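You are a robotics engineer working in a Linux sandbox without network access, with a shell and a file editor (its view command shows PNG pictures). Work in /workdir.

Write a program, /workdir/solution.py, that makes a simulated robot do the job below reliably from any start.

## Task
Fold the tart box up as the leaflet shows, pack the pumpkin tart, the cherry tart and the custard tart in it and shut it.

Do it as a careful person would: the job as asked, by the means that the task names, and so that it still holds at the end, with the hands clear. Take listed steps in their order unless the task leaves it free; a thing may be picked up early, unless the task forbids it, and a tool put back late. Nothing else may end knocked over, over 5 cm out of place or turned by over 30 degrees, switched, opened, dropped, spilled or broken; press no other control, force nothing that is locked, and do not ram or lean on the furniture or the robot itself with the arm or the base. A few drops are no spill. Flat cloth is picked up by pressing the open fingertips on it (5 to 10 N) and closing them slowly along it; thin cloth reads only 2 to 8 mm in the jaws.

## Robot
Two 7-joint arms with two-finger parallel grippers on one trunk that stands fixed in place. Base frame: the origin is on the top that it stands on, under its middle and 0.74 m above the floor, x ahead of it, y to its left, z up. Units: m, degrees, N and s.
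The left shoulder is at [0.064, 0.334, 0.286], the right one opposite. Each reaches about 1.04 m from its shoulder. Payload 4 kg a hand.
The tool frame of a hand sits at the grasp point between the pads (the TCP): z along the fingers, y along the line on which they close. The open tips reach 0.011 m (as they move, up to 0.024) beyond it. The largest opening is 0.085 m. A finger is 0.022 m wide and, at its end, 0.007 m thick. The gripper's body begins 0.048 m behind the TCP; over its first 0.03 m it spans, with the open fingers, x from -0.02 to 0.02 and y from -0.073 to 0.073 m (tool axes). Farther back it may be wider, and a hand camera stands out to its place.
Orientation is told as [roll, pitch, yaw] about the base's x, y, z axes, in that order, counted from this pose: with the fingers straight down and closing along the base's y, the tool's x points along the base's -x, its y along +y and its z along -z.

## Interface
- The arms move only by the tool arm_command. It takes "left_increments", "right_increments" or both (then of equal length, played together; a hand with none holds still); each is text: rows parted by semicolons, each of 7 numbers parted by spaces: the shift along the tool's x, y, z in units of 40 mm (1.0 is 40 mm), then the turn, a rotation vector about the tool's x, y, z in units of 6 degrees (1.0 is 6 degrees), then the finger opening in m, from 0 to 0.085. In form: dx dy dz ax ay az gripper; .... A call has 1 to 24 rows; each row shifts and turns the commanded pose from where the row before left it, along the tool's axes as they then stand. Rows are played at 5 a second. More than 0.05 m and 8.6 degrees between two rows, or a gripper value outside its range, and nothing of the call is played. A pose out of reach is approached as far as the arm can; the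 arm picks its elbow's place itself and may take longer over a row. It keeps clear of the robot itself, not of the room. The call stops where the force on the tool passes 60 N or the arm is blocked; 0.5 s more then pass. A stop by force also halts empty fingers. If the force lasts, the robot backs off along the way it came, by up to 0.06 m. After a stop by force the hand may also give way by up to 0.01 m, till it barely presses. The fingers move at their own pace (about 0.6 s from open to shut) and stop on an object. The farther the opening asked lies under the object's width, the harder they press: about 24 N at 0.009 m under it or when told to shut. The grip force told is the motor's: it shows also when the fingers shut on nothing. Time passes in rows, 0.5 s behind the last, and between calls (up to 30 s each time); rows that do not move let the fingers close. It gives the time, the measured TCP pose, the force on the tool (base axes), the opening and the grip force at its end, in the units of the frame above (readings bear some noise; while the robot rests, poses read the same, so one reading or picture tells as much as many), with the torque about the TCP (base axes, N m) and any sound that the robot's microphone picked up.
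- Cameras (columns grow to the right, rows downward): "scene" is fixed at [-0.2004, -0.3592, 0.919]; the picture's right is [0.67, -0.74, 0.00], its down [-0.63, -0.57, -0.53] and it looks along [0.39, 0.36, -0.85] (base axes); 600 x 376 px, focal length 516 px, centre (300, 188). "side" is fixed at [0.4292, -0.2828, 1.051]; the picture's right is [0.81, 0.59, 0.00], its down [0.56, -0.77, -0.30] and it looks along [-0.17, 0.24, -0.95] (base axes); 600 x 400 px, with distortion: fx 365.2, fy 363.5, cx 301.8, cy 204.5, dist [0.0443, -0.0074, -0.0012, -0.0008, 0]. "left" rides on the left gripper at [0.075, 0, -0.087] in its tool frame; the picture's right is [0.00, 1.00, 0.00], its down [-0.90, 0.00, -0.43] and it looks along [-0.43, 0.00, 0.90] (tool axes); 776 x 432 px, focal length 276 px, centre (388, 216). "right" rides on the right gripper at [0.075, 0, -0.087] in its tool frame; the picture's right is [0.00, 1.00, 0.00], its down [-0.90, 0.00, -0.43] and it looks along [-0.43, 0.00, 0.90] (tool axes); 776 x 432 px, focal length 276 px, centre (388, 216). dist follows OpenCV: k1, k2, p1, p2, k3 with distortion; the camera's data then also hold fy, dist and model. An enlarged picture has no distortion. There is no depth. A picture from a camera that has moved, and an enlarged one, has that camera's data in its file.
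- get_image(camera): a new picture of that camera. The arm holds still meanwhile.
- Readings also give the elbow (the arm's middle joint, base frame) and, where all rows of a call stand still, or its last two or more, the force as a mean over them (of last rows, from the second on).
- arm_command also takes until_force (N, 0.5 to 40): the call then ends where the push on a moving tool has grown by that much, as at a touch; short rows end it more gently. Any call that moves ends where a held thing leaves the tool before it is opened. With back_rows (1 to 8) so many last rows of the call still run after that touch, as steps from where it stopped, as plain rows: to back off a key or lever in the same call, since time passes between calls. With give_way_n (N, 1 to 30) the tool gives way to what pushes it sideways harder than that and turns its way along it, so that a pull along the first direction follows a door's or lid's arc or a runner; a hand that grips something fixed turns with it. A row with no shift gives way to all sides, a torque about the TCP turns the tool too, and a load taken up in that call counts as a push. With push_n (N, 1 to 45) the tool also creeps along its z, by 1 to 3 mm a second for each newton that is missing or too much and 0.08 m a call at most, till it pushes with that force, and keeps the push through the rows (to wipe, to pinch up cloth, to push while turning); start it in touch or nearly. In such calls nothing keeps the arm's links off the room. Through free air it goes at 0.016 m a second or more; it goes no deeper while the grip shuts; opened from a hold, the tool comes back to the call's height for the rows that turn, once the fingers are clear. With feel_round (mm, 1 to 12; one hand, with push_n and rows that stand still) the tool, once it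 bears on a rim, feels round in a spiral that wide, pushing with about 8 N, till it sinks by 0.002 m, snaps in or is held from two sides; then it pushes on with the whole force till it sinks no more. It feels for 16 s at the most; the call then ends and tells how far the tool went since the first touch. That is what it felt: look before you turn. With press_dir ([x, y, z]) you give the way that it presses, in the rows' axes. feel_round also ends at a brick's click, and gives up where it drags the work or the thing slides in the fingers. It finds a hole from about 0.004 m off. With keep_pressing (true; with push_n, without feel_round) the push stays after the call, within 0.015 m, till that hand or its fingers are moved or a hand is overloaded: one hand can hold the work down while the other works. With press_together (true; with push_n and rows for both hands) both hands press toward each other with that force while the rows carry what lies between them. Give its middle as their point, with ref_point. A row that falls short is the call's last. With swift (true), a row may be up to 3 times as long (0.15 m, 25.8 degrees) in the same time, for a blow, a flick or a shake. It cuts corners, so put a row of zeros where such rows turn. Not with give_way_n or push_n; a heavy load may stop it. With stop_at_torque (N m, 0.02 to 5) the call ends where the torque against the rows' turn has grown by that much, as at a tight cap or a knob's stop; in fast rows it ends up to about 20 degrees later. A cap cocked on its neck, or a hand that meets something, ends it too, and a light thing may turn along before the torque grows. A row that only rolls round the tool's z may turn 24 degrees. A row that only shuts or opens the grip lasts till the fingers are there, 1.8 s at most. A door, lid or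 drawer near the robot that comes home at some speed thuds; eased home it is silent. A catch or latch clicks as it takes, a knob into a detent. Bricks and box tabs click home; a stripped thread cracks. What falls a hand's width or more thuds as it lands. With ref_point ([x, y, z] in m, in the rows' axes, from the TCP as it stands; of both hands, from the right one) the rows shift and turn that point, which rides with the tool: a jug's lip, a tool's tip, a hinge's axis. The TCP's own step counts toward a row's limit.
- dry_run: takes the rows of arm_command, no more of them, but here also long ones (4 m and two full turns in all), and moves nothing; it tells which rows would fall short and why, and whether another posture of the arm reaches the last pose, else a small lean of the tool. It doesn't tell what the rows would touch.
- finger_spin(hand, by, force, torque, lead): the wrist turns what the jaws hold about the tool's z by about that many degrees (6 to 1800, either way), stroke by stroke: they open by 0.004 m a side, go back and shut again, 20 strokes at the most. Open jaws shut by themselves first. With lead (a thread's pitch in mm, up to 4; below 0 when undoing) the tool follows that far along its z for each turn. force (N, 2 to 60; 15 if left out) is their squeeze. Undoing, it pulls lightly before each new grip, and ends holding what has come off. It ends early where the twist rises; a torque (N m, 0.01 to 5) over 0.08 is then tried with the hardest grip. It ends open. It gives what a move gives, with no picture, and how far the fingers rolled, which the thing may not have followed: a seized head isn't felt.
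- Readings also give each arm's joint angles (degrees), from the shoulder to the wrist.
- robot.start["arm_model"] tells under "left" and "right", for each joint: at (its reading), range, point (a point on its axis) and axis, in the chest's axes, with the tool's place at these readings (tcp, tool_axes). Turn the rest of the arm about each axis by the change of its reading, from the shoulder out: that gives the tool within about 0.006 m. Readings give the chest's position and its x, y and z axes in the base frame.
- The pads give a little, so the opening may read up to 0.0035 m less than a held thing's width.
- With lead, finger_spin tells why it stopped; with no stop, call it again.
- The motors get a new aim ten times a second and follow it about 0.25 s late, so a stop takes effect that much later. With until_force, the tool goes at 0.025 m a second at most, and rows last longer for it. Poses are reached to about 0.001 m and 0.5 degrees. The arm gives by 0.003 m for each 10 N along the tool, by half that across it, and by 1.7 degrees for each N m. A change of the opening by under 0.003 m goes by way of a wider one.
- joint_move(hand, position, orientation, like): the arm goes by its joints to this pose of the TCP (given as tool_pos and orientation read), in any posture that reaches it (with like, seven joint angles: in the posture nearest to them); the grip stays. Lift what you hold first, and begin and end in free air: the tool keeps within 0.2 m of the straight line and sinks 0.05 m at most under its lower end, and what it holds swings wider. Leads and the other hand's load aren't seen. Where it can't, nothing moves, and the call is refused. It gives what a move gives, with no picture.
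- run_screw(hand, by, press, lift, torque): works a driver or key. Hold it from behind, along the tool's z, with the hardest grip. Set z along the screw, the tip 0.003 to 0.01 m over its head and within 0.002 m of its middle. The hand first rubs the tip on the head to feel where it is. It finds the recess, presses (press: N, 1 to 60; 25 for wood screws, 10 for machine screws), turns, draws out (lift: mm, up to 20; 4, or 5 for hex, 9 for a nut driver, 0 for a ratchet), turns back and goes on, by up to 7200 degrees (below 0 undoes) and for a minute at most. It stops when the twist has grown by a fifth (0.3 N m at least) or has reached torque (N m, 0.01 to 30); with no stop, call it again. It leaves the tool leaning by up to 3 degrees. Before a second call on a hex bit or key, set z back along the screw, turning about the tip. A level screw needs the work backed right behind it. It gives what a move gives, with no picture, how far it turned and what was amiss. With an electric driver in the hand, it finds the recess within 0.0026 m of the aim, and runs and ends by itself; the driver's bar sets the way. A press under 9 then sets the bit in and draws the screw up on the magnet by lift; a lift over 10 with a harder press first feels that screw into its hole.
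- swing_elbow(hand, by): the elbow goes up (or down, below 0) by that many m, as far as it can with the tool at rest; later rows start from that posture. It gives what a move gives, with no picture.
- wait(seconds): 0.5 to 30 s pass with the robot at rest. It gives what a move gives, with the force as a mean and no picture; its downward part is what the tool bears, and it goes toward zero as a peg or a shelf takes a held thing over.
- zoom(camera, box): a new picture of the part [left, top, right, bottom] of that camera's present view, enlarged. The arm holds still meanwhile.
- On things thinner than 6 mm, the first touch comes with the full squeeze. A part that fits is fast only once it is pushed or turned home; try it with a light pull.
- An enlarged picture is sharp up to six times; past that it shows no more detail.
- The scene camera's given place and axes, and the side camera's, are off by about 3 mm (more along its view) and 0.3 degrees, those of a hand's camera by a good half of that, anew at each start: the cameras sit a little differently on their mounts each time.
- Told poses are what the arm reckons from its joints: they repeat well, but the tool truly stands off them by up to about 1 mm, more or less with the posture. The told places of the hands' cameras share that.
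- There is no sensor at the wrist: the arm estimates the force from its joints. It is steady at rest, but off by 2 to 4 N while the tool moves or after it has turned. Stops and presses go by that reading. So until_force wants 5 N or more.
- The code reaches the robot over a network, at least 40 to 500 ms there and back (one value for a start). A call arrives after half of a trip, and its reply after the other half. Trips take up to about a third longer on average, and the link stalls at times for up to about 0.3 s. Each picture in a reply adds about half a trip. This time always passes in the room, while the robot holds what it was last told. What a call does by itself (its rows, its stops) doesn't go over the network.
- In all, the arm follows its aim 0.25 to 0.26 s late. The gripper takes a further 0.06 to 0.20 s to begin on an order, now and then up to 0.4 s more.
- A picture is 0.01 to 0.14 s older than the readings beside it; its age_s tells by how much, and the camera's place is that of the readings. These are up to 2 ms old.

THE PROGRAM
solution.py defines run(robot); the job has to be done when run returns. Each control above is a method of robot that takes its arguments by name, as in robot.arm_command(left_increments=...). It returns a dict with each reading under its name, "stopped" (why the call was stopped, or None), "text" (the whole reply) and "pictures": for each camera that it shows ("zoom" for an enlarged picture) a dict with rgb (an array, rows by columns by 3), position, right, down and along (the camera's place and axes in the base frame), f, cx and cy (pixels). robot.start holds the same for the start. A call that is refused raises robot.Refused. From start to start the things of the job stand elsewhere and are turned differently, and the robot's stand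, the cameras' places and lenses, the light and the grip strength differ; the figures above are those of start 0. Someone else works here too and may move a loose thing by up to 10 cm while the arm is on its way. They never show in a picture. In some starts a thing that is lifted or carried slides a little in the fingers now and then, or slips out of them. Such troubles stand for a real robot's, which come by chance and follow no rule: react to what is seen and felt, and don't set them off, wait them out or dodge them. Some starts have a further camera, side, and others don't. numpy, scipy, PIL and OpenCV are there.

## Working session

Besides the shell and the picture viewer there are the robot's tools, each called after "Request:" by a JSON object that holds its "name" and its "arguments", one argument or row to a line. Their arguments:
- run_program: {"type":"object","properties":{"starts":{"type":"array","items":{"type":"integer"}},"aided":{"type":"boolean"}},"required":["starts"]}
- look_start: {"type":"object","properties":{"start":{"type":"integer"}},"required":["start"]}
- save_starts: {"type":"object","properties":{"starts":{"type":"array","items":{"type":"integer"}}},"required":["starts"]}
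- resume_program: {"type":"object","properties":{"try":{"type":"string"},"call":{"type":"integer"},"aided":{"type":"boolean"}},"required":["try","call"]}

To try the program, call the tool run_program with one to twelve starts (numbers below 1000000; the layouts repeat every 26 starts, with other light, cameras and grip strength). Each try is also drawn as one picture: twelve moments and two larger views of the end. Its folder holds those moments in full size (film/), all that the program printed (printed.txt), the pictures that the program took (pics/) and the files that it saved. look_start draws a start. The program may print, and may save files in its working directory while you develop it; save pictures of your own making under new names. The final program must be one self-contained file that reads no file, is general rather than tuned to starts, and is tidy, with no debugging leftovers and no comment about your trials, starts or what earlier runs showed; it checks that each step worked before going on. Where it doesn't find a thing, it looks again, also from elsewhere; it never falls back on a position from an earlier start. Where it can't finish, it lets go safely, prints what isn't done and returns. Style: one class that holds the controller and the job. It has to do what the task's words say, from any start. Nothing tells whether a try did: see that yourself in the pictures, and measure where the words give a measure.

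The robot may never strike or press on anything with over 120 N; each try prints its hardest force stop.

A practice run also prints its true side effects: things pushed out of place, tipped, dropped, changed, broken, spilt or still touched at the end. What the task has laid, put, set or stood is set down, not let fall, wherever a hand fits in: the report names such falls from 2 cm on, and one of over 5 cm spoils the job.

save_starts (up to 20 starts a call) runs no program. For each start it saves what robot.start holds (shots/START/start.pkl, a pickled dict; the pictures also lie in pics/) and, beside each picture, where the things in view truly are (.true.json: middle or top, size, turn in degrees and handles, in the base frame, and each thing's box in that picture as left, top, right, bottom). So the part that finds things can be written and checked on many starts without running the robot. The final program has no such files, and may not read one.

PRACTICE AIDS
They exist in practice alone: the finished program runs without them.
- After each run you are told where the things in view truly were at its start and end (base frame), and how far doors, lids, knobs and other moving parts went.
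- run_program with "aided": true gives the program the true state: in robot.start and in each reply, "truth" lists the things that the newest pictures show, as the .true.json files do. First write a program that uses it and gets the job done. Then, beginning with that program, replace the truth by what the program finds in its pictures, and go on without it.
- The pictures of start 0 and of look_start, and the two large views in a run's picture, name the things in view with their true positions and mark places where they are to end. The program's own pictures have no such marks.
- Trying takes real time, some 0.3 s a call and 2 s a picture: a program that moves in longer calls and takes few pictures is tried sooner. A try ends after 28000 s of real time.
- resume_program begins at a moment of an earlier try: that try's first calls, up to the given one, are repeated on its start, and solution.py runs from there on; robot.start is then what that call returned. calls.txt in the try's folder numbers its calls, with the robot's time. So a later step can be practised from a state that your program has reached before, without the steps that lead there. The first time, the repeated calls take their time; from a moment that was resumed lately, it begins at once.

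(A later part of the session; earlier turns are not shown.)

```bash
cd /workdir; cat src/f_job.py src/z_run.py
```

```text
    # ================================================================ moving the box

    def shift_box(self, hand, hold, route):
        """Drags the flat blank, or carries the box by a wall, along a route of poses; tells whether it got there."""
        route = np.column_stack([route[:, :2], np.unwrap(route[:, 2], period=360)])
        route[1:-1] = (route[:-2] + 2 * route[1:-1] + route[2:]) / 4
        places = [in_base(hold, pose) for pose in route]
        self.travel_alone(hand, [raised(places[0], 65)] + places)
        self.glance()
        for _ in range(3):
            if not hold.grip:
                route[:, 2] = self.pose[2]
            gaps = [self.distance(self.pose, pose) for pose in route]
            if gaps[-1] < 7 or min(gaps) > 25:
                break
            ahead = [in_base(hold, pose) for pose in route[min(np.argmin(gaps) + 1, len(route) - 1):]]
            self.travel_alone(hand, [in_base(raised(hold, 55), self.pose)] + ahead)
            if hold.grip:
                self.play(hand, [hold], 15)
                if self.set_grip(hand, 0) > 13:
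                    raise Trouble('the fingers did not shut on the wall')
                self.carry(hand, [place._replace(grip=0) for place in ahead], 18)
                self.set_grip(hand, hold.grip)
            else:
                self.hold_down(hand, hold, 16)
                lag = 6 * unit((route[-1] - self.pose) * (1, 1, 0))
                self.move({hand: ahead + [ahead[-1]._replace(point=ahead[-1].point + lag)]}, 13, push_n=16)
            self.pose = route[-1]
            self.look()
        return self.distance(self.pose, route[-1]) < 16

    def carry(self, hand, places, step):
        """Moves a hand that holds something, and gives up if that leaves the fingers."""
        self.loaded = True
        self.move({hand: places}, step)
        self.loaded = False

    def make_room(self, steps):
        """Brings the box to where the first of the steps can be done: gives the hand, the way and its help."""
        step = steps[0]
        if self.tries(step) > 1:
            self.plan.clear()
        for _ in range(5):
            if step.name not in self.plan or self.distance(self.pose, self.plan[step.name][0]) > 25:
                cost, self.plan = self.plan_moves(steps)
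                if cost >= 1e6:
                    break
            if all(self.shift_box(*move) for move in self.plan.pop(step.name)[1]):
                (slack,), ((hand, way, keys),) = self.best_ways(step, self.folds, self.pose[None])
                if slack > LEAST_SLACK:
                    self.plan[step.name] = self.pose, []
                    self.tried.append((step.name, hand, way))
                    return HANDS[hand], step.ways[way], (step.ways[way].helps or [None])[keys]
        raise Trouble('the box did not come to a place with room')

    # ================================================================ the steps

    def fold_steps(self, s):
        """The steps that fold the box up to its open lid, beginning with the side wall on side `s`."""
        return [self.side_step(s), self.side_step(-s),
                self.ear_step(s, 1), self.ear_step(-s, 1), self.ear_step(-s, -1), self.ear_step(s, -1),
                self.front_step(), self.wing_step(s), self.wing_step(-s), self.flap_step(),
                self.back_step(), self.lid_step()]

    @staticmethod
    def holders(spots, away, facings=(0, 60, -60), leans=(0, 0.3)):
        """The key places, hover and touch, of each way to hold the card down; `away` is the bearing from the work."""
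        slopes = [lean * heading(away + angle)[:2] for lean in leans for angle in ((0, 55, -55) if lean else (0,))]
        places = [tips_at(*spot, CARD, away + facing, slope) for slope in slopes for spot in spots for facing in facings]
        return [[raised(place, 70), place] for place in places]

    @staticmethod
    def pusher(x, y, outward, spin=0):
        """Places of a fingertip whose flat face pushes toward a crease, by its distance from it and its height."""
        return lambda u, z: tips_at(*((x, y) + (u + 11) * heading(outward)[:2]), z, outward + spin)

    def raise_edge(self, hand, at, name, width):
        """Lifts a flat panel by pressing on its edge, and brings the fingertip under it."""
        if self.folds[name] < 10:
            self.play(hand, [at(width + 6, 30), at(width + 6, 6)], 20)
            table = self.feel_table(hand)
            inward, edge = at(0, 0).point - at(1, 0).point, fingertips(at(width, table))
            # The card gives way a little, till the holding hand bears the push.
            for presses in ((2, 8, 12), *[(EDGE_PRESS + 1,)] * 3):
                before = self.pose
                self.play(hand, [at(width - press, table) for press in presses])
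                slipped = (in_box(fingertips(self.measured(hand)), self.pose) - edge) @ inward
                if slipped > 8:
                    break
                self.pose = self.pose + slipped * inward @ yawed(-self.pose[2])
                if in_box(self.pose * (1, 1, 0), before) @ inward < 2.5:
                    break
            arc = [at(width * np.cos(a) - EDGE_PRESS * np.cos(1.5 * a), table + width * np.sin(a))
                   for a in np.radians([0, 7, 14, 21, 28, 35, 42])]
            self.play(hand, [*arc, at(0.8 * width, 0.6 * width)])
        self.play(hand, [at(width + 7, 0.5 * width), at(width + 7, 1.5), at(width, 1.5)], 20)

    def feel_table(self, hand):
        height = self.feel_down(hand, 12, 6)
        if height is not None and height > 2.2:
            raise Trouble('the fingertip did not land on the table')
        return 0.3 if height is None else height + 0.1

    def side_step(self, s):
        def fold(hand, at):
            self.raise_edge(hand, at, name, 41.2)
            self.play(hand, [at(*p) for p in ((38, 2), (30, 8), (20, 16), (8, 22), (-5, 23), (-15, 21), (-23, 19))], 7)
            self.pause(15)
            self.play(hand, [at(-15, 25), at(20, 25), at(35, 35)], 15)

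        name, outward, ways = ('side', s), 90 - 90 * s, []
        for spin, y in itertools.product((0, 180), (0, -50, 50)):
            at, helps = self.pusher(84 * s, y, outward, spin), self.holders([(-56 * s, y)], outward + 180)
            ways.append(Way([at(47, 70), at(47, 0), at(-23, 19)], helps, at))
        return Step(f'the {SIDE_NAMES[s]} side wall', {name: 82.0}, {name: 74}, ways, 45, fold)

    def ear_step(self, s, end):
        def at(facing, angle, gap=0.0, z=14.0):
            normal, along = heading(angle) * (s, end, 0), heading(angle + 90) * (s, end, 0)
            half = 11 * abs(normal @ heading(facing)) + 12 * abs(normal @ heading(facing + 90))
            hinge = np.array([s * (84 + 17 / np.tan(np.radians(max(self.folds['side', s], 76)))), end * 73.3, z])
            return tips_at(*(hinge + 30 * along + (half + CARD / 2 + gap) * normal), facing)

        def nudge(facing):
            # Folding its ears leaves the wall leaning out, and the ears' tips in the front wall's way.
            half = 11 * abs(heading(facing)[0]) + 10 * abs(heading(facing)[1])
            return [at(facing, 75, 4, 30)] + [tips_at(s * (x + half), y, 30, facing)
                                              for x, y in ((102, -96), (102, -60), (83.5, -60), (83.5, -60), (100, -60))]

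        def fold(hand, facing):
            again = self.folds[name] > 60
            peak = (158 if end < 0 else 166) + 4 * again
            self.play(hand, [at(facing, -10, 10, 70), at(facing, -10, 10),
                             *[at(facing, angle) for angle in np.linspace(0, peak, 10)]], 20)
            self.pause(3 + 3 * again)
            self.play(hand, [at(facing, angle) for angle in (140, 115, 90, 75)] + (nudge(facing) if end < 0 else []))

        name, outward = ('front ear' if end < 0 else 'back ear', s), bearing(np.array([s, end]))
        helps = self.holders([(-48 * s, -42 * end)], outward + 180)
        ways = [Way([at(facing, -10, 10, 70), at(facing, -10, 10), at(facing, 75), at(facing, 165)], helps, facing)
                for facing in outward + np.array([45, -45, 0, 90, -90])]
        return Step(f'the {SIDE_NAMES[s]} {name[0]}', {name: 90.0}, {name: 82 if end < 0 else 86}, ways, 20, fold)

    def front_step(self):
        def on_inner(front, rim):
            a, b = np.radians([front, front + rim + 6])
            return 76.5 + 41.3 * np.cos(a) + 32 * np.cos(b), 0.5 + 41.3 * np.sin(a) + 32 * np.sin(b)

        def astride(x, facing, grip, z):
            return tips_at(x, grip / 2 - 78, z, facing, grip=grip)

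        def fold(hand, detail):
            x, facing = detail
            at = self.pusher(x, 0, -90)
            self.play(hand, [at(171, 30), at(171, 6)], 20)
            if self.folds['rim'] + self.folds['inner'] < 15:
                table = self.feel_table(hand)
                self.play(hand, [at(164, table), at(157, table), at(157, table + 5), at(156, table + 12), at(154, 20),
                                 at(151, 28), at(147, 36), at(139, 38), at(131, 38)], 9)
                self.play(hand, [at(150, 44), at(171, 40), at(171, 6)], 30)
            self.play(hand, [at(*p) for p in ((160, 7), (152, 15), (144, 23), (134, 30), (122, 34))], 12)
            # The inner wall is kept high till the front wall stands, lest it drag the ears along.
            self.play(hand, [at(*on_inner(*p)) for p in ((12, 74), (22, 72), (32, 70), (42, 68), (52, 66), (62, 64),
                                                         (74, 64), (77, 74), (78, 84), (79, 92))])
            # The fingers turn and open astride the walls. The inner one follows the inner wall down and slips off it.
            self.play(hand, [tips_at(x, y, z, facing, grip=grip) for y, z, grip in (
                (-50, 47, 0), (-61, 47, 20), (-71, 47, 40), (-71, 47, 40), (-70, 39, 40))])
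            for grip, heights in ((40, (35, 30, 25)), (35, (19, 13)), (35, (5,))):
                self.play(hand, [astride(x, facing, grip, z) for z in heights], 7)
            if self.measured(hand).grip < 39:
                self.play(hand, [tips_at(x, y, 5, facing, grip=grip) for y, grip in ((-66, 27), (-69, 20))]
                          + [tips_at(x, y, 5, facing, grip=15)._replace(grip=0) for y in (-72, -74, -74, -72)])
            if self.measured(hand).grip > 12:
                raise Trouble('the inner wall did not go down')
            self.set_grip(hand, 30)
            self.play(hand, [tips_at(x, -72, 58, facing, grip=30), *[tips_at(x, -73, 54, facing)] * 4])
            if self.measured(hand).grip > 1.5:
                raise Trouble('the front wall sprang open')
            self.feel_down(hand, 19, 25)

        ways = []
        for s in (1, -1):
            at, helps = self.pusher(-10 * s, 0, -90), self.holders([(25 * s, 50)], 90, leans=(0.2, 0.35))
            ways += [Way([at(171, 70), at(171, 0), at(49, 46), astride(-10 * s, facing, 40, 36),
                          astride(-10 * s, facing, 12, 10)], helps, (-10 * s, facing)) for facing in (0, 180)]
        return Step('the front wall', {'front': 89.0, 'rim': 82.0, 'inner': 97.0}, {'front': 83, 'inner': 80}, ways,
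                    45, fold)

    def wing_step(self, s):
        def fold(hand, at):
            self.raise_edge(hand, at, name, 32.7)
            self.play(hand, [at(*p) for p in ((26, 2), (22, 5.5), (18, 9.5), (14, 13), (4, 17), (-5, 18))], 12)
            self.play(hand, [at(-8, 20), at(25, 22), at(30, 35)])

        name, outward, ways = ('wing', s), 90 - 90 * s, []
        for spin, y in itertools.product((0, 180), (200, 175, 228)):
            at, helps = self.pusher(79.6 * s, y, outward, spin), self.holders([(-53 * s, y)], outward + 180)
            ways.append(Way([at(39, 70), at(39, 0), at(-8, 18)], helps, at))
        return Step(f'the {SIDE_NAMES[s]} wing', {name: 50.0}, {name: 36}, ways, 45, fold)

    def flap_step(self):
        def fold(hand, at):
            self.raise_edge(hand, at, 'flap', 32.7)
            self.play(hand, [at(*p) for p in ((26, 2), (22, 5.5), (18, 9.5), (14, 13), (4, 17), (-6, 18), (-13, 17),
                                              (-19, 14), (-27, 12), (-31, 8), (-31, 6))], 12)
            self.pause(8)
            self.play(hand, [at(-21, 20), at(25, 22)])

        ways = []
        for x in (0, -45, 45):
            at, helps = self.pusher(x, 260.3, 90), self.holders([(x, 140)], -90, leans=(0.2, 0.35))
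            ways.append(Way([at(39, 70), at(39, 0), at(-31, 9)], helps, at))
        return Step('the flap', {'flap': 103.0}, {'flap': 96}, ways, 45, fold)

    def back_step(self):
        def pinch(facing, back, lid, grip=0.0, off=0.0):
            tilt = np.radians(back + lid + 8)
            y, z = lid_point(back, lid, 142.9) + (9 + off) * np.array([-np.sin(tilt), np.cos(tilt)])
            return tips_at(0, y, z, facing, (0, -np.tan(tilt)))._replace(grip=grip)

        def under(angle, drop):
            return at(76.5 + 181 * np.cos(np.radians(angle)), 1.5 + 181 * np.sin(np.radians(angle)) - drop)

        def fold(hand, facing):
            # Pulling the lid up by its flap, kept straight, breaks the back wall's crease and not the lid's.
            back, lid = self.folds['back'], self.folds['lid']
            if back < 15:
                self.play(hand, [pinch(facing, back, lid, 30, 50), pinch(facing, back, lid, 30)], 20)
                self.set_grip(hand, 0)
                self.play(hand, [pinch(facing, *p) for p in [(back + 2, lid + 2), (max(back, 8), 4), (15, 4), (22, 4),
                                                             (29, 4), *[(35, 4)] * 6, (24, 3), (14, 0)]])
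                self.set_grip(hand, 30)
                self.play(hand, [pinch(facing, 14, 0, 30, 45)])
            self.play(hand, [at(272, 100), at(272, 40)])
            self.play(hand, [at(272, 8), at(260, 8), *[under(angle, 24) for angle in (10, 13, 17, 22, 30, 40)]], 20)
            self.play(hand, [*[under(angle, 26) for angle in (50, 60, 70, 80)], at(*top)], 30)
            self.pause(3)
            self.play(hand, [under(70, 26), under(50, 26), at(240, 120), at(240, 170)])

        at, top = self.pusher(0, 0, 90), lid_point(76, 22, 144.4) - np.array([0, 28])
        helps = self.holders([(0, -18), (0, -35)], -90, (0, 90, -90), (0.3, 0.45))
        ways = [Way([pinch(facing, 0, 0, 30, 60), pinch(facing, 0, 0, 30), pinch(facing, 35, 4), at(272, 100),
                     at(272, 8), at(*top)], helps, facing) for facing in (0, 180)]
        return Step('the back wall', {'back': 38.0, 'lid': 8.0}, {'back': 22}, ways, 30, fold)

    def lid_step(self):
        def behind(back, lid, gap=0.0):
            y, z = lid_point(back, lid, 120)
            return at(y + gap, z)

        def fold(hand, stop):
            back, lid = self.folds['back'], self.folds['lid']
            self.play(OTHER[hand], [raised(stop, 60), stop, stop._replace(point=stop.point + (0, 10, 0))], 20)
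            self.play(hand, [behind(back, lid, 45), *[behind(*p) for p in (
                (back, lid), (58, 18), (68, 22), (78, 28), (88, 35), (90, 43), (90, 50))]], 30)
            self.pause(12)
            self.play(hand, [*[behind(*p) for p in ((85, 38), (70, 28), (52, 18))], at(175, 150), at(185, 215)])
            self.play(OTHER[hand], [stop._replace(point=stop.point - (0, 5, 0))])

        at, stop = self.pusher(0, 0, 90), tips_at(0, -100, 15, -90, (0, -0.3))
        way = Way([at(250, 170), behind(38, 8, 45), behind(78, 28), behind(90, 50)], [[raised(stop, 60), stop]], stop)
        return Step('the lid', {'back': 47.0, 'lid': 25.0}, {'back': 39, 'lid': 17}, [way], 0, fold)

    def grasps(self, hand, tart, lean):
        """The base-frame places in which a hand can take a tart, each with its slack."""
        places = [tips_at(*tart[:2], tart[2] - TART_TOP + 8, facing, lean * heading(facing)[:2], 72)
                  for facing in range(0, 360, 20)]
        low = stacked(places)
        return places, np.min([self.joint_slack(hand, low)[0], self.hand_slack(hand, raised(low, 50)),
                               self.alone_slack(hand, low)], 0)

    def tart_step(self, name, x, y, facing):
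        def pack(hand, detail):
            self.take_tart(hand, name, *detail)
            self.set_tart(hand, name, detail[1])

        ways = []
        for lean in (0, 0.2, -0.2, 0.4, -0.4):
            hands = {hand: min(self.grasps(hand, self.tarts[name], lean)[1].max(), AMPLE_SLACK - 25 * abs(lean))
                     for hand in HANDS}
            slots = [tips_at(x, y, CARD + 3, way, lean * heading(way)[:2], 53) for way in (facing, facing + 180)]
            ways += [Way([raised(slot, 48), raised(slot, 3)], (), (lean, slot), hands) for slot in slots]
        return Step(f'the {name} tart', {}, {}, ways, 0, pack, name)

    def take_tart(self, hand, name, lean, slot):
        for _ in range(4):
            places, slack = self.grasps(hand, self.tarts[name], lean)
            slack = np.minimum(slack, self.off_card(stacked(places), card_above(self.folds, 12)) + 6)
            if slack.max() < 2 * LEAST_SLACK:
                raise Trouble('the tart cannot be taken this way')
            spins = [abs(wrap(bearing(place.axes[:, 0]) - bearing(slot.axes[:, 0]) - self.pose[2])) for place in places]
            grasp = places[np.argmax(np.minimum(slack, 20) - np.array(spins) / 30 + 3 * np.minimum(slack, 0))]
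            self.travel_alone(hand, [raised(grasp, 70), grasp, in_base(slot, self.pose)])
            shift = self.look_for_tart([self.snap(hand)], name)
            if np.linalg.norm(shift) < 12:
                break
            self.chart_room()
        else:
            raise Trouble('the tart was not where it had been seen')
        grasp = grasp._replace(point=grasp.point + shift)
        self.move({hand: [raised(grasp, 40), raised(grasp, 14)]}, 15)
        height = self.feel_down(hand, 36, 7)
        if height is None or height > self.tarts[name][2] - 5:
            raise Trouble('the fingers did not come down beside the tart')
        self.move({hand: [raised(self.aim[hand], 3 + tip_length(53) - tip_length(72))]})
        if not 50 < self.set_grip(hand, TART_GRIP) < 57:
            raise Trouble('the fingers did not shut on the tart')

    def look_for_tart(self, views, name):
        """Finds a tart again, from farther off if need be; gives its shift."""
        before = self.tarts[name]
        found = self.find_tarts(views, [name], before, 140)
        if not found:
            found = self.find_tarts(self.survey(), [name]) or self.find_tarts([self.view_of(before)], [name])
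            if not found:
                raise Trouble(f'the {name} tart was not found')
            self.tarts.update(found)
            return np.full(3, np.inf)
        self.tarts.update(found)
        return self.tarts[name] - before

    def set_tart(self, hand, name, slot):
        slot = slot._replace(grip=TART_GRIP)
        start = raised(self.aim[hand], 52 - fingertips(self.aim[hand])[2])
        path = self.leg(hand, start, in_base(raised(slot, 46), self.pose), self.aim[OTHER[hand]])[1]
        if path is None:
            raise Trouble('the tart has no clear path')
        try:
            self.carry(hand, path, 30)
        except Trouble:
            if self.has_tart(hand):
                self.move({hand: [start]}, 30)
            raise
        self.play(hand, [raised(slot, 14)], 15)
        self.feel_down(hand, 14, 6)
        self.set_grip(hand, 62)
        self.tarts[name] = placed(fingertips(slot) * (1, 1, 0) + UP * (CARD + TART_TOP), self.pose)

    def tuck_step(self):
        def at(s, facing, x, back, lid, inward=27.0, roll=0.2, up=0.0):
            y, z = lid_point(back, lid, 130, inward)
            return tips_at(s * (x + 11), y - 12 * roll, z - 12 + up, facing, (0.06 * s, roll))

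        def tuck(hand, facings):
            def both(rows, step):
                self.move({side: [in_base(at(s, facings[s], *row), self.pose) for row in rows]
                           for side, s in ((hand, 1), (OTHER[hand], -1))}, step)

            back, lid = self.folds['back'], self.folds['lid']
            both([(118, back, lid, 23, 0.2, 50), (118, back, lid, 23), (104, back, lid, 23),
                  *[(x, back, lid, inward) for x, inward in ((98, 24), (92, 25), (86, 26), (81, 27), (76, 27))]], 40)
            both([(76, b, l, 27, roll) for b, l, roll in (
                (back + 3, lid + 10, 0.05), (back + 12, lid + 17, -0.1), (back + 24, lid + 21, -0.2), (86, 50, -0.2),
                (90, 57, -0.2), (90, 64, -0.2), (90, 66, -0.1), (90, 70, 0))], 20)
            both([(84, 90, 70, 27, 0), (104, 90, 70, 27, 0), (104, 90, 70, 27, 0, 70)], 40)
            # The box slides toward the lid as its back wall comes upright.
            self.pose = self.pose + 13 * heading(self.pose[2] + 90)

        tucked = {'back': 90.0, 'lid': 66.0, ('wing', 1): 88.0, ('wing', -1): 88.0}
        rows = [(118, 47, 25, 23, 0.2, 50), (118, 47, 25, 23), (76, 47, 25), (76, 71, 46, 27, -0.2),
                (76, 90, 64, 27, -0.2), (104, 90, 70, 27, 0)]
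        ways = [Way([at(1, one, *row) for row in rows], [[at(-1, two, *row) for row in rows]], {1: one, -1: two})
                for one, two in ((0, 180), (0, 0), (180, 180))]
        return Step('the wings', tucked, {'lid': 55, ('wing', 1): 76, ('wing', -1): 76}, ways, 0, tuck)

    def shut_step(self):
        def shut(hand, place):
            self.play(hand, [raised(place, 61)])
            if (self.feel_down(hand, 61, 15) or 0) > 52:
                raise Trouble('the lid did not go down')
            self.pause(5)
            self.lift_hands(hand, height=130)
            self.pause(3)

        places = [tips_at(0, -35, 39, facing) for facing in range(0, 360, 45)]
        ways = [Way([raised(place, 95), place], (), place) for place in places]
        return Step('the lid shut', {'lid': 91.0}, {'lid': 83}, ways, 0, shut)

    # ================================================================ the job

    def attempt(self, steps):
        """One attempt at the first of the steps; tells whether it worked."""
        step = steps[0]
        hand, way, keys = self.make_room(steps)
        if keys:
            self.travel({hand: in_base(way.keys[0], self.pose), OTHER[hand]: in_base(keys[0], self.pose)})
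            self.glance()
        if step.force:
            self.hold_down(OTHER[hand], keys[-1], step.force)
            self.glance()
        elif not keys and not step.tart:
            self.travel_alone(hand, [in_base(key, self.pose) for key in way.keys])
            self.glance()
        step.method(hand, way.detail)
        self.folds.update(step.folds)
        return self.achieved(step)

    def achieved(self, step):
        """Looks whether things are as a step should leave them."""
        views = self.look(step.folds)
        if not step.tart:
            return all(self.folds[name] >= angle for name, angle in step.least.items())
        if self.boxed(step.tart):
            self.look_for_tart(views, step.tart)
        place = in_box(self.tarts[step.tart], self.pose)[:2]
        # A tart that lies askew in the box is set right if it can be taken again, and else left there.
        astray = min(np.linalg.norm(place - slot[:2]) for slot in TART_SLOTS) > 12
        if not self.boxed(step.tart) or astray and self.tries(step) < 3:
            return False
        self.packed.append(place)
        del self.tarts[step.tart]
        return True

    def tries(self, step):
        return sum(name == step.name for name, *_ in self.tried)

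    def let_go(self):
        """Sets down a tart that is still held, opens the fingers and lifts the hands clear, the holding one last."""
        self.loaded = False
        for hand in sorted(HANDS, key=lambda hand: hand == self.holder):
            opening = self.measured(hand).grip
            with contextlib.suppress(Trouble, self.robot.Refused):
                if self.has_tart(hand):
                    self.feel_down(hand, fingertips(self.aim[hand])[2], 6)
            with contextlib.suppress(Trouble, self.robot.Refused):
                if opening > 1.5 and fingertips(self.aim[hand])[2] < 150:
                    self.set_grip(hand, min(opening + 16, 85))
            with contextlib.suppress(Trouble, self.robot.Refused):
                self.lift_hands(hand, height=95)

    def has_tart(self, hand):
        return self.aim[hand].grip == TART_GRIP and self.measured(hand).grip > TART_GRIP + 2

    def remaining(self, side, done):
        """The steps that are still to do, as things now lie."""
        slots = sorted(TART_SLOTS, key=lambda slot: -min([50] + [np.linalg.norm(at - slot[:2]) for at in self.packed]))
        tarts = [self.tart_step(name, *slot) for name, slot in zip([one for one in TARTS if one in self.tarts], slots)]
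        steps = self.fold_steps(side) + tarts + [self.tuck_step(), self.shut_step()]
        return [step for step in steps if step.name not in done]

    def run(self):
        done, setbacks, troubled = [], 0, False
        try:
            self.take_stock()
        except (Trouble, self.robot.Refused) as trouble:
            print(f'Nothing is done: {trouble}')
            return
        side = min((1, -1), key=lambda s: self.plan_moves(self.fold_steps(s)[:2])[0])
        while (steps := self.remaining(side, done)) and setbacks < 8:
            try:
                setbacks += 1
                if troubled and self.achieved(steps[0]) or self.attempt(steps):
                    done, setbacks = done + [steps[0].name], 0
                troubled = False
            except (Trouble, self.robot.Refused) as trouble:
                print(f'{steps[0].name}: {trouble}')
                troubled = True
                self.let_go()
        if steps:
            self.let_go()
            print('Not done:', ', '.join(step.name for step in steps))
def run(robot):
    TartBoxPacker(robot).run()
```

```bash
cd /workdir; cat src/a_head.py src/b_ctl.py
```

```text
"""Folds the tart box, packs the pumpkin, cherry and custard tarts in it and shuts it.

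Lengths are in mm and angles in degrees; metres appear only in the robot's own calls.
The box frame lies under the middle of the box's floor: X points to a side wall, Y to
the lid, Z up. A box pose is (x, y, yaw) in the robot's base frame.
"""
import contextlib
import functools
import itertools
import re
from collections import namedtuple

import cv2
import numpy as np
from scipy import ndimage, sparse, spatial
from scipy.sparse import csgraph
from scipy.spatial.transform import Rotation

HANDS = ('left', 'right')
OTHER = {'left': 'right', 'right': 'left'}
UP = np.array([0.0, 0.0, 1.0])

# ---------------------------------------------------------------- the robot
FINGERS_DOWN = np.diag([-1.0, 1.0, -1.0])
UPPER_ARM, FOREARM, WRIST = 421.0, 314.0, 309.0
TABLE_HEIGHT, FREE_HEIGHT = 740.0, 75.0
LEAST_SLACK, AMPLE_SLACK = -5.0, 25.0
MAST = ((0, 0, 0), (0, 0, 60), 44), ((35, 0, 80), (-60, 0, 150), 40), ((-25, 0, 120), (-110, 0, 800), 32)
MAST_AT_ELBOW = np.array([-72.0, 0.0, 500.0])

# ---------------------------------------------------------------- the things
CARD = 3.0
TART_RADIUS, TART_TOP = 26.5, 17.0
BOARD_HEIGHT, BOARD_OUTLINE = 10.0, [(-130, -65), (130, -65), (130, 65), (-130, 65)]
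BOARD_POINTS = np.array(list(itertools.product(range(-125, 126, 10), range(-60, 61, 10), [BOARD_HEIGHT])))
# Each tart's filling: the range of its hue in Lab, and the least depth of its colour.
FILLINGS = {'pumpkin': (44, 64, 0.55), 'cherry': (15, 44, 0.4), 'custard': (74, 110, 0.42)}
TARTS = tuple(FILLINGS)
TART_GRIP = 48.0
# How far the hand is sent past a card's edge to grip it by friction; the arm gives about 2 N for each mm.
EDGE_PRESS = 10.5
# Where the tarts go in the box frame, and the way that the hand faces there.
TART_SLOTS = (42, 21, 0), (-42, 21, 0), (0, -26, -90)
SIDE_NAMES = {1: 'right', -1: 'left'}


def mirrored(name, parent, corners):
    """A panel on the +X side and its twin on the -X side."""
    return {(name, s): (parent if isinstance(parent, str) else (parent[0], s), [(s * x, y) for x, y in corners])
            for s in (1, -1)}


# Each panel: its parent and its outline in the flat blank, beginning with its crease.
PANELS = {
    'floor': (None, [(-84, -76.5), (84, -76.5), (84, 76.5), (-84, 76.5)]),
    **mirrored('side', 'floor', [(84, 73.4), (84, -73.4), (125.2, -73.4), (125.2, 73.4)]),
    **mirrored('front ear', ('side',), [(123.3, -73.4), (87.2, -73.4), (87.2, -126.5), (113.3, -126.5),
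                                        (123.3, -106.5)]),
    **mirrored('back ear', ('side',), [(123.3, 73.4), (87.2, 73.4), (87.2, 121.5), (113.3, 121.5), (123.3, 101.5)]),
    'front': ('floor', [(-85.5, -76.5), (85.5, -76.5), (85.5, -117.8), (-85.5, -117.8)]),
    'rim': ('front', [(-81.5, -117.8), (81.5, -117.8), (81.5, -124.5), (-81.5, -124.5)]),
    'inner': ('rim', [(-81.5, -124.5), (81.5, -124.5), (78.5, -164), (-78.5, -164)]),
    'back': ('floor', [(-84, 76.5), (84, 76.5), (84, 117.4), (-84, 117.4)]),
    'lid': ('back', [(-79.6, 117.4), (79.6, 117.4), (79.6, 260.3), (-79.6, 260.3)]),
    **mirrored('wing', 'lid', [(79.6, 255), (79.6, 124), (88, 125.7), (100, 138), (112.3, 159), (112.3, 241.5)]),
    'flap': ('lid', [(-74.8, 260.3), (74.8, 260.3), (62.7, 293.4), (-62.7, 293.4)]),
}
CREASES = [name for name in PANELS if name != 'floor']
SLOTS = [[(s * 28, -72), (s * 65, -72), (s * 65, -67.5), (s * 28, -67.5)] for s in (1, -1)]
TABS = (28, 65)

# The map of the table top: its corner in the base frame, its cell and its shape.
MAP_CORNER, MAP_CELL, MAP_SHAPE = np.array([-240.0, -780.0]), 3.0, (340, 520)
MAP_POINTS = np.dstack([*(MAP_CORNER[:, None, None] + MAP_CELL * np.indices(MAP_SHAPE)), np.zeros(MAP_SHAPE)])

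# A hand's place: the TCP, the tool's axes as columns, and the finger opening.
Place = namedtuple('Place', 'point axes grip')
# A picture: colours, where the robot hides nothing, and the camera's data.
View = namedtuple('View', 'hand colour clear origin axes focal centre')
# Edge samples as one view shows them: their index, base-frame point, pixel, outward image normal,
# pixels per mm, the width in pixels of the card's cut face beyond them, and how plainly that kind of edge shows.
Edges = namedtuple('Edges', 'index point pixel across scale band worth')
# The box as fitted to views: how much their edges speak for it, the share of its edges that they show, the
# uncertainty of its pose in mm, its pose and its folds.
Fit = namedtuple('Fit', 'score agreement doubt pose folds')
# One way to do a step: the working hand's key places in the box frame (the first is its hover), the choices
# of key places for the other hand, what the step's method needs to know, and the most slack that each hand has this way.
Way = namedtuple('Way', 'keys helps detail hands', defaults=(dict.fromkeys(HANDS, AMPLE_SLACK),))
# A step of the job: the folds that it should leave, the least that will do, its ways, the force that holds the card
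# down, its method, and the tart that it fetches.
Step = namedtuple('Step', 'name folds least ways force method tart', defaults=(None,))


class Trouble(Exception):
    """A step did not come off."""


def unit(v):
    v = np.asarray(v, float)
    return v / np.maximum(np.linalg.norm(v, axis=-1, keepdims=True), 1e-9)


def wrap(angle):
    return (np.asarray(angle) + 180.0) % 360.0 - 180.0


def heading(angle):
    """The level unit vector at this angle."""
    a = np.radians(angle)
    return np.stack([np.cos(a), np.sin(a), np.zeros_like(a)], -1)


def bearing(v):
    return np.degrees(np.arctan2(v[..., 1], v[..., 0]))


def turn(axis, angle):
    return Rotation.from_rotvec(np.multiply.outer(np.radians(angle), axis)).as_matrix()


def dot(a, b):
    return np.einsum('...i,...i', a, b)


def yawed(angle):
    ahead = heading(angle)
    return np.stack([ahead, heading(np.add(angle, 90)), np.broadcast_to(UP, ahead.shape)], -1)


def placed(points, pose):
    """Box-frame points in the base frame; with many poses, one set for each."""
    pose = np.asarray(pose, float)
    shift = pose * (1, 1, 0)
    return np.asarray(points, float) @ yawed(pose[..., 2]).swapaxes(-1, -2) + (
        shift[..., None, :] if pose.ndim > 1 else shift)


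def in_base(place, pose):
    """A hand's box-frame place in the base frame; with many poses, one for each."""
    spin = yawed(pose[..., 2])
    return Place(spin @ place.point + pose * (1, 1, 0), spin @ place.axes, place.grip)


def stacked(places):
    return Place(np.array([one.point for one in places]), np.array([one.axes for one in places]),
                 max(one.grip for one in places))


def in_box(points, pose):
    """Base-frame points in the box frame."""
    return (np.asarray(points, float) - pose * np.array([1, 1, 0])) @ yawed(pose[2])


def along_outline(corners, step):
    """Points along a convex outline, and the outward normal at each."""
    corners = np.array([(x, y, 0.0) for x, y in corners])
    points, normals = [], []
    for a, b in zip(corners, np.roll(corners, -1, 0)):
        count = max(1, int(round(np.linalg.norm(b - a) / step)))
        normal = unit(np.cross(b - a, UP))
        normal *= np.sign(normal @ (a - corners.mean(0)))
        points += [a + (b - a) * (i + 0.5) / count for i in range(count)]
        normals += [normal] * count
    return np.array(points), np.array(normals)


@functools.lru_cache(None)
def half_planes(corners):
    middles, normals = along_outline(corners, 1e6)
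    return normals[:, :2].T, (middles * normals).sum(1)


def outside_by(corners, points):
    """How far points lie outside a convex outline (below 0: inside)."""
    normals, offsets = half_planes(tuple(corners))
    return (points[..., :2] @ normals - offsets).max(-1)


def segment_gap(a, b, c, d):
    """The least distance between the segments ab and cd."""
    u, v, w = b - a, d - c, a - c
    uu, uv, vv, uw, vw = dot(u, u), dot(u, v), dot(v, v), dot(u, w), dot(v, w)
    s = np.clip((uv * vw - vv * uw) / np.maximum(uu * vv - uv * uv, 1e-6), 0, 1)
    t = np.clip((uv * s + vw) / np.maximum(vv, 1e-6), 0, 1)
    s = np.clip((uv * t - uw) / np.maximum(uu, 1e-6), 0, 1)
    return np.linalg.norm(w + s[..., None] * u - t[..., None] * v, axis=-1)


def tip_length(grip):
    """How far the fingertips reach beyond the TCP at this opening."""
    return np.sqrt(57.05 ** 2 - (grip / 2 - 5) ** 2) - 32


def tips_at(x, y, z, facing, lean=(0, 0), grip=0.0):
    """Fingertips at a point, the camera toward `facing`, the wrist shifted by the slope `lean`."""
    down = unit([-lean[0], -lean[1], -1])
    ahead = heading(facing)
    ahead = unit(ahead - down * (ahead @ down))
    axes = np.column_stack([ahead, np.cross(down, ahead), down])
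    return Place(np.array([x, y, z], float) - down * tip_length(grip), axes, grip)


def fingertips(place):
    return place.point + place.axes[:, 2] * tip_length(place.grip)


def raised(place, by):
    return place._replace(point=place.point + UP * by)


def panel_frames(folds):
    """For each panel the turn and shift that take it from the flat blank to its place."""
    frames = {'floor': (np.eye(3), np.zeros(3))}
    for name in CREASES:
        pivot, axis = CREASE_LINES[name]
        spin, shift = frames[PANELS[name][0]]
        fold = turn(axis, folds[name])
        frames[name] = (spin @ fold, shift + spin @ (pivot - fold @ pivot))
    return frames


def crease_line(name):
    middles, normals = along_outline(PANELS[name][1], 1e6)
    return middles[0] + UP * CARD / 2, np.cross(-normals[0], UP)


CREASE_LINES = {name: crease_line(name) for name in CREASES}


def edge_samples():
    """Points on the panels' edges: panel, point, outward normal, and the crease there (-1: a cut edge)."""
    names, rows = list(PANELS), []
    for index, (name, (parent, corners)) in enumerate(PANELS.items()):
        for point, normal in zip(*along_outline(corners, 5.0)):
            beyond = [other for other in names if outside_by(PANELS[other][1], point + 0.7 * normal) < 0]
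            if name == 'inner' and normal[1] < -0.9 and TABS[0] - 3 < abs(point[0]) < TABS[1] + 3:
                continue
            if not beyond:
                rows.append((index, point, normal, -1))
            elif beyond[0] == parent or PANELS[beyond[0]][0] == name:
                rows.append((index, point, normal, CREASES.index(name if beyond[0] == parent else beyond[0])))
    for corners in SLOTS:
        rows += [(0, point, -normal, -1) for point, normal in zip(*along_outline(corners, 5.0))]
    return [np.array(column) for column in zip(*rows)]


EDGE_PANEL, EDGE_POINT, EDGE_NORMAL, EDGE_CREASE = edge_samples()


def lineage(name):
    return [] if name == 'floor' else [name] + lineage(PANELS[name][0])


# CARRIES[panel, crease]: the panel moves when this crease folds.
CARRIES = np.array([[crease in lineage(name) for crease in CREASES] for name in PANELS])


def card_points(folds, step=20.0, filled=False):
    """Points on the card in the box frame: along the panels' edges, or all over them."""
    frames, points = panel_frames(folds), []
    for name, (_, corners) in PANELS.items():
        flat = np.vstack([along_outline(corners, step)[0], [(x, y, 0) for x, y in corners]])
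        if filled:
            low, high = flat.min(0), flat.max(0)
            grid = np.array(list(itertools.product(np.arange(low[0], high[0], step), np.arange(low[1], high[1], step),
                                                   [0.0])))
            flat = np.vstack([flat, grid[outside_by(corners, grid) < -5]])
        points.append((flat + UP * CARD / 2) @ frames[name][0].T + frames[name][1])
    return np.vstack(points)


def card_above(folds, height):
    """The points of the card above a height, made ready for distance queries."""
    points = card_points(folds, 12, filled=True)
    return spatial.KDTree(np.vstack([points[points[:, 2] > height], 2000 * UP]))


def lid_point(back, lid, along, inward=0.0):
    """(Y, Z) of a point `along` the lid from its crease and `inward` of its face."""
    a, b = np.radians([back, back + lid])
    return (76.5 + 40.9 * np.cos(a) + along * np.cos(b) - inward * np.sin(b),
            1.5 + 40.9 * np.sin(a) + along * np.sin(b) + inward * np.cos(b))


def hand_blocks(grip):
    """The gripper as blocks (low corner, high corner) in its tool frame; the last ones are its cameras."""
    half, tip = grip / 2, tip_length(grip)
    finger = [((-11.5, half, tip - 38), (11.5, half + 8, tip)),
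              ((-13, half, tip - 50), (13, half + 14, tip - 8)),
              ((-19, half * 0.75, tip - 56), (19, half + 22, tip - 38)),
              ((-20, 0, -90), (20, 58 + half / 3, -53)),
              ((-19, half * 0.55, -60), (19, 36 + half * 0.9, tip - 52))]
    twin = [((x0, -y1, z0), (x1, -y0, z1)) for (x0, y0, z0), (x1, y1, z1) in finger]
    return np.array(finger + twin + [((-58, -44, -170), (38, 44, -84)), ((30, -18, -120), (100, 18, -84)),
                                     ((28, -49, -164), (80, 49, -120))], float)


def hand_balls(place):
    """The gripper and the wrist as balls: their middles for each of the places, and their radii."""
    half, tip = place.grip / 2, tip_length(place.grip)
    pairs = [(0, half + 2, tip - 12, 13), (0, half + 4, tip - 34, 19), (0, half * 0.6 + 20, -42, 24),
             (0, half / 3 + 40, -66, 26), (54, 26, -150, 29)]
    balls = np.array([(x, s * y, z, radius) for x, y, z, radius in pairs for s in (1, -1)] + [
        (-36, 0, -100, 25), (50, 0, -101, 22), (79, 0, -101, 23), (0, 0, -100, 43),
        *[(0, 0, z, 46) for z in np.linspace(-150, -WRIST, 4)]])
    return place.point[..., None, :] + balls[:, :3] @ place.axes.swapaxes(-1, -2), balls[:, 3]


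def hands_apart(one, two):
    """The gap between two hands."""
    (a, a_radius), (b, b_radius) = hand_balls(one), hand_balls(two)
    gaps = np.linalg.norm(a[..., :, None, :] - b[..., None, :, :], axis=-1) - a_radius[:, None] - b_radius
    return gaps.min((-1, -2))


def best_of(fits):
    return max(fits, key=lambda fit: fit.score)


def signed_distance(free, cell):
    """For each cell the distance to the nearest cell that is not free; below 0 within those."""
    return (np.where(free, ndimage.distance_transform_edt(free) - 0.5,
                     0.5 - ndimage.distance_transform_edt(~free)) * cell).astype(np.float32)


def on_map(values, points, coarseness=1):
    """The values that a map of the table top, or of the room above it, has at these points."""
    cells = ((points - (*MAP_CORNER, 0)) / (coarseness * MAP_CELL) + 0.5).astype(int)[..., :values.ndim]
    return values.take(np.ravel_multi_index(np.moveaxis(cells, -1, 0), values.shape, mode='clip'))


def near_points(points, radius):
    """The cells of the map within a radius of any of the points."""
    mask = np.zeros(MAP_SHAPE, np.uint8)
    for point in points:
        row, column = np.round((point[:2] - MAP_CORNER) / MAP_CELL).astype(int).tolist()
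        cv2.circle(mask, (column, row), round(radius / MAP_CELL), 1, -1)
    return mask > 0


class TartBoxPacker:
    """The controller and the job."""

    def __init__(self, robot):
        self.robot = robot
        self.state = dict(robot.start)
        chest = np.array(self.state['chest position'])
        self.shoulder = {hand: (chest + np.array(robot.start['arm_model'][hand]['point'][0]) * (1, 1, 0)) * 1000
                         for hand in HANDS}
        self.aim = {hand: self.measured(hand) for hand in HANDS}
        self.loaded, self.holder = False, None
        self.mount_error = np.zeros(12)
        self.mount_information = np.diag(np.tile([2.0, 2.0, 4.0, 0.2, 0.2, 0.2], 2) ** -2.0)
        self.card_tint = {hand: np.array([0.01, 0.17]) for hand in HANDS}
        self.pose = self.board = self.free = self.table = self.room = None
        self.folds = dict.fromkeys(CREASES, 0.0)
        self.tarts, self.plan, self.rests, self.elbow_room = {}, {}, {}, {}
        self.lean_room = dict.fromkeys(HANDS, np.inf)
        self.packed, self.tried = [], []

    # ================================================================ moving

    def call(self, name, **arguments):
        reply = getattr(self.robot, name)(**arguments)
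        before = self.holder and fingertips(self.measured(self.holder))
        self.state.update(reply)
        if self.holder:
            # The card creeps along with the finger that holds it down.
            self.pose = self.pose + (fingertips(self.measured(self.holder)) - before) * (1, 1, 0)
        return reply

    def reading(self, hand, name):
        return np.array(self.state[f'{hand}_{name}'], float)

    def measured(self, hand):
        axes = Rotation.from_euler('xyz', self.reading(hand, 'orientation'), degrees=True).as_matrix() @ FINGERS_DOWN
        return Place(self.reading(hand, 'tool_pos') * 1000, axes,
                     float(np.clip(self.reading(hand, 'grip_width') * 1000, 0, 85)))

    def resync(self, *hands):
        """Takes the measured pose for the commanded one, as it is in free air and after a stop."""
        for hand in hands:
            self.aim[hand] = self.measured(hand)._replace(grip=self.aim[hand].grip)

    def cut_into_rows(self, paths, step):
        """The places after each row, for paths of equal length that are played together."""
        rows, last = {hand: [] for hand in paths}, dict(self.aim)
        for goals in zip(*paths.values()):
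            goals = dict(zip(paths, goals))
            shift = {hand: goals[hand].point - last[hand].point for hand in paths}
            spin = {hand: Rotation.from_matrix(last[hand].axes.T @ goals[hand].axes).as_rotvec() for hand in paths}
            count = 1 + int(max(max(np.linalg.norm(shift[hand]) / step, np.degrees(np.linalg.norm(spin[hand])) / 8.5)
                                for hand in paths))
            for hand, share in itertools.product(paths, np.arange(1, count + 1) / count):
                rows[hand].append(Place(last[hand].point + share * shift[hand],
                                        last[hand].axes @ Rotation.from_rotvec(share * spin[hand]).as_matrix(),
                                        goals[hand].grip))
            last = goals
        return rows

    def increments(self, hand, places):
        text = []
        for before, after in zip([self.aim[hand]] + places, places):
            numbers = [*(after.point - before.point) @ before.axes / 40,
                       *Rotation.from_matrix(before.axes.T @ after.axes).as_rotvec(degrees=True) / 6, after.grip / 1000]
            text.append(' '.join(f'{number:.5f}' for number in numbers))
        return ';'.join(text)

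    def move(self, paths, step=40.0, **options):
        """Plays a base-frame path for each given hand; tells whether a touch ended it."""
        rows, restarts = self.cut_into_rows(paths, step), 0
        if self.holder in paths:
            self.holder = None
        while any(rows.values()):
            count = min(self.rows_at_a_time(hand, rows[hand][:24]) for hand in rows)
            reply = self.call('arm_command', **options,
                              **{f'{hand}_increments': self.increments(hand, rows[hand][:count]) for hand in rows})
            stop, short = reply['stopped'] or '', 'out of reach' in reply['text']
            last_row = re.search(r'stopped in row (\d+)', reply['text'])
            played = int(last_row.group(1)) if last_row else count
            self.aim.update({hand: rows[hand][:played][-1] for hand in rows})
            if stop or short or 'push_n' in options:
                self.resync(*rows)
            if 'as much as was asked' in stop:
                return True
            stalled = 'blocked' in stop and 'outside' not in stop and all(
                np.linalg.norm(self.reading(hand, 'force')) < 8 for hand in rows)
            if (stalled or 'left the tool' in stop and not self.loaded) and restarts < 8:
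                rows = self.cut_into_rows({hand: rows[hand][played - 1:] for hand in rows}, step)
                restarts += 1
            elif stop or short:
                raise Trouble(stop or 'a place was out of reach')
            else:
                rows = {hand: rows[hand][count:] for hand in rows}
                for hand in () if self.holder or options else rows:
                    self.straighten(hand)
        return False

    def rows_at_a_time(self, hand, places):
        """How many of these rows can be played before the arm's posture has to be looked after."""
        path = stacked([self.aim[hand]] + places)
        turns = np.array([self.joint_slack(hand, path)[1], 1.3 * bearing(path.point - self.shoulder[hand])])
        turned = np.maximum.accumulate(np.abs(wrap(turns[:, 1:] - turns[:, :1])).max(0))
        return max(1, (turned < (180 if self.holder else 70)).sum())

    def straighten(self, hand):
        """Swings a sagging elbow up again, and unwinds the first and third joints where they have come into line."""
        if np.linalg.norm(self.reading(hand, 'elbow') * 1000 - self.arm_line(hand, self.aim[hand])[1]) > 60:
            self.call('swing_elbow', hand=hand, by=0.3)
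        _, lean, wound = np.abs(self.reading(hand, 'joint angles')[:3])
        if wound > 35 and lean < 14 or wound > 90 and fingertips(self.aim[hand])[2] > 180:
            with contextlib.suppress(self.robot.Refused):
                self.jump(hand, self.aim[hand])

    def play(self, hand, places, step=40.0, **options):
        """Plays one hand's path, given in the box frame."""
        return self.move({hand: [in_base(place, self.pose) for place in places]}, step, **options)

    def pause(self, seconds):
        self.call('wait', seconds=seconds)

    def set_grip(self, hand, grip):
        """Opens or shuts the fingers in place, and gives their opening."""
        self.move({hand: [self.aim[hand]._replace(grip=grip)] * 3})
        return self.measured(hand).grip

    def feel_down(self, hand, depth, force):
        """Lowers a hand till it touches; gives the height of its fingertips, or None without a touch."""
        if self.move({hand: [raised(self.aim[hand], -depth)]}, until_force=force):
            return fingertips(self.measured(hand))[2]
        return None

    def hold_down(self, hand, place, force):
        """Presses the shut fingers on the card at a box-frame place, and leaves them pressing."""
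        self.play(hand, [raised(place, 8)], 20)
        height = self.feel_down(hand, 18, 9)
        if height is None or abs(height - CARD) > 4:
            raise Trouble('the holding finger did not land on the card')
        self.move({hand: [self.aim[hand]] * 3}, push_n=force, keep_pressing=True)
        self.holder = hand

    def lift_hands(self, *hands, height=FREE_HEIGHT):
        """Lifts the fingertips straight up into free air, and on toward a height as far as there is room."""
        def lifted(place, level):
            return raised(place, max(level - fingertips(place)[2], 0))

        def slack(hand, place):
            return min(self.hand_slack(hand, place), self.robot_apart(hand, place, goals[OTHER[hand]]))

        goals = {hand: lifted(self.aim[hand], FREE_HEIGHT * (hand in hands)) for hand in HANDS}
        least = {hand: min(slack(hand, goals[hand]) - 5, 0) for hand in hands}
        for level, hand in itertools.product(np.arange(height, FREE_HEIGHT, -10)[::-1], hands):
            if slack(hand, lifted(goals[hand], level)) > least[hand]:
                goals[hand] = lifted(goals[hand], level)
        self.move({hand: [goals[hand]] for hand in hands if goals[hand].point[2] > self.aim[hand].point[2] + 1}, 35)
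        self.resync(*hands)

    def jump(self, hand, place):
        """Goes to a base-frame place by the joints, into the posture with the elbow up."""
        side = 1 if hand == 'left' else -1
        swing = bearing(place.point - self.shoulder[hand])
        like = [-side * swing, 0, 0, 95, 0, 80, -side * wrap(bearing(place.axes[:, 0]) - swing)]
        reply = self.call('joint_move', hand=hand, position=(place.point / 1000).tolist(), like=list(map(float, like)),
                          orientation=Rotation.from_matrix(place.axes @ FINGERS_DOWN).as_euler('xyz', True).tolist())
        self.resync(hand)
        if reply['stopped']:
            raise Trouble(reply['stopped'])
```

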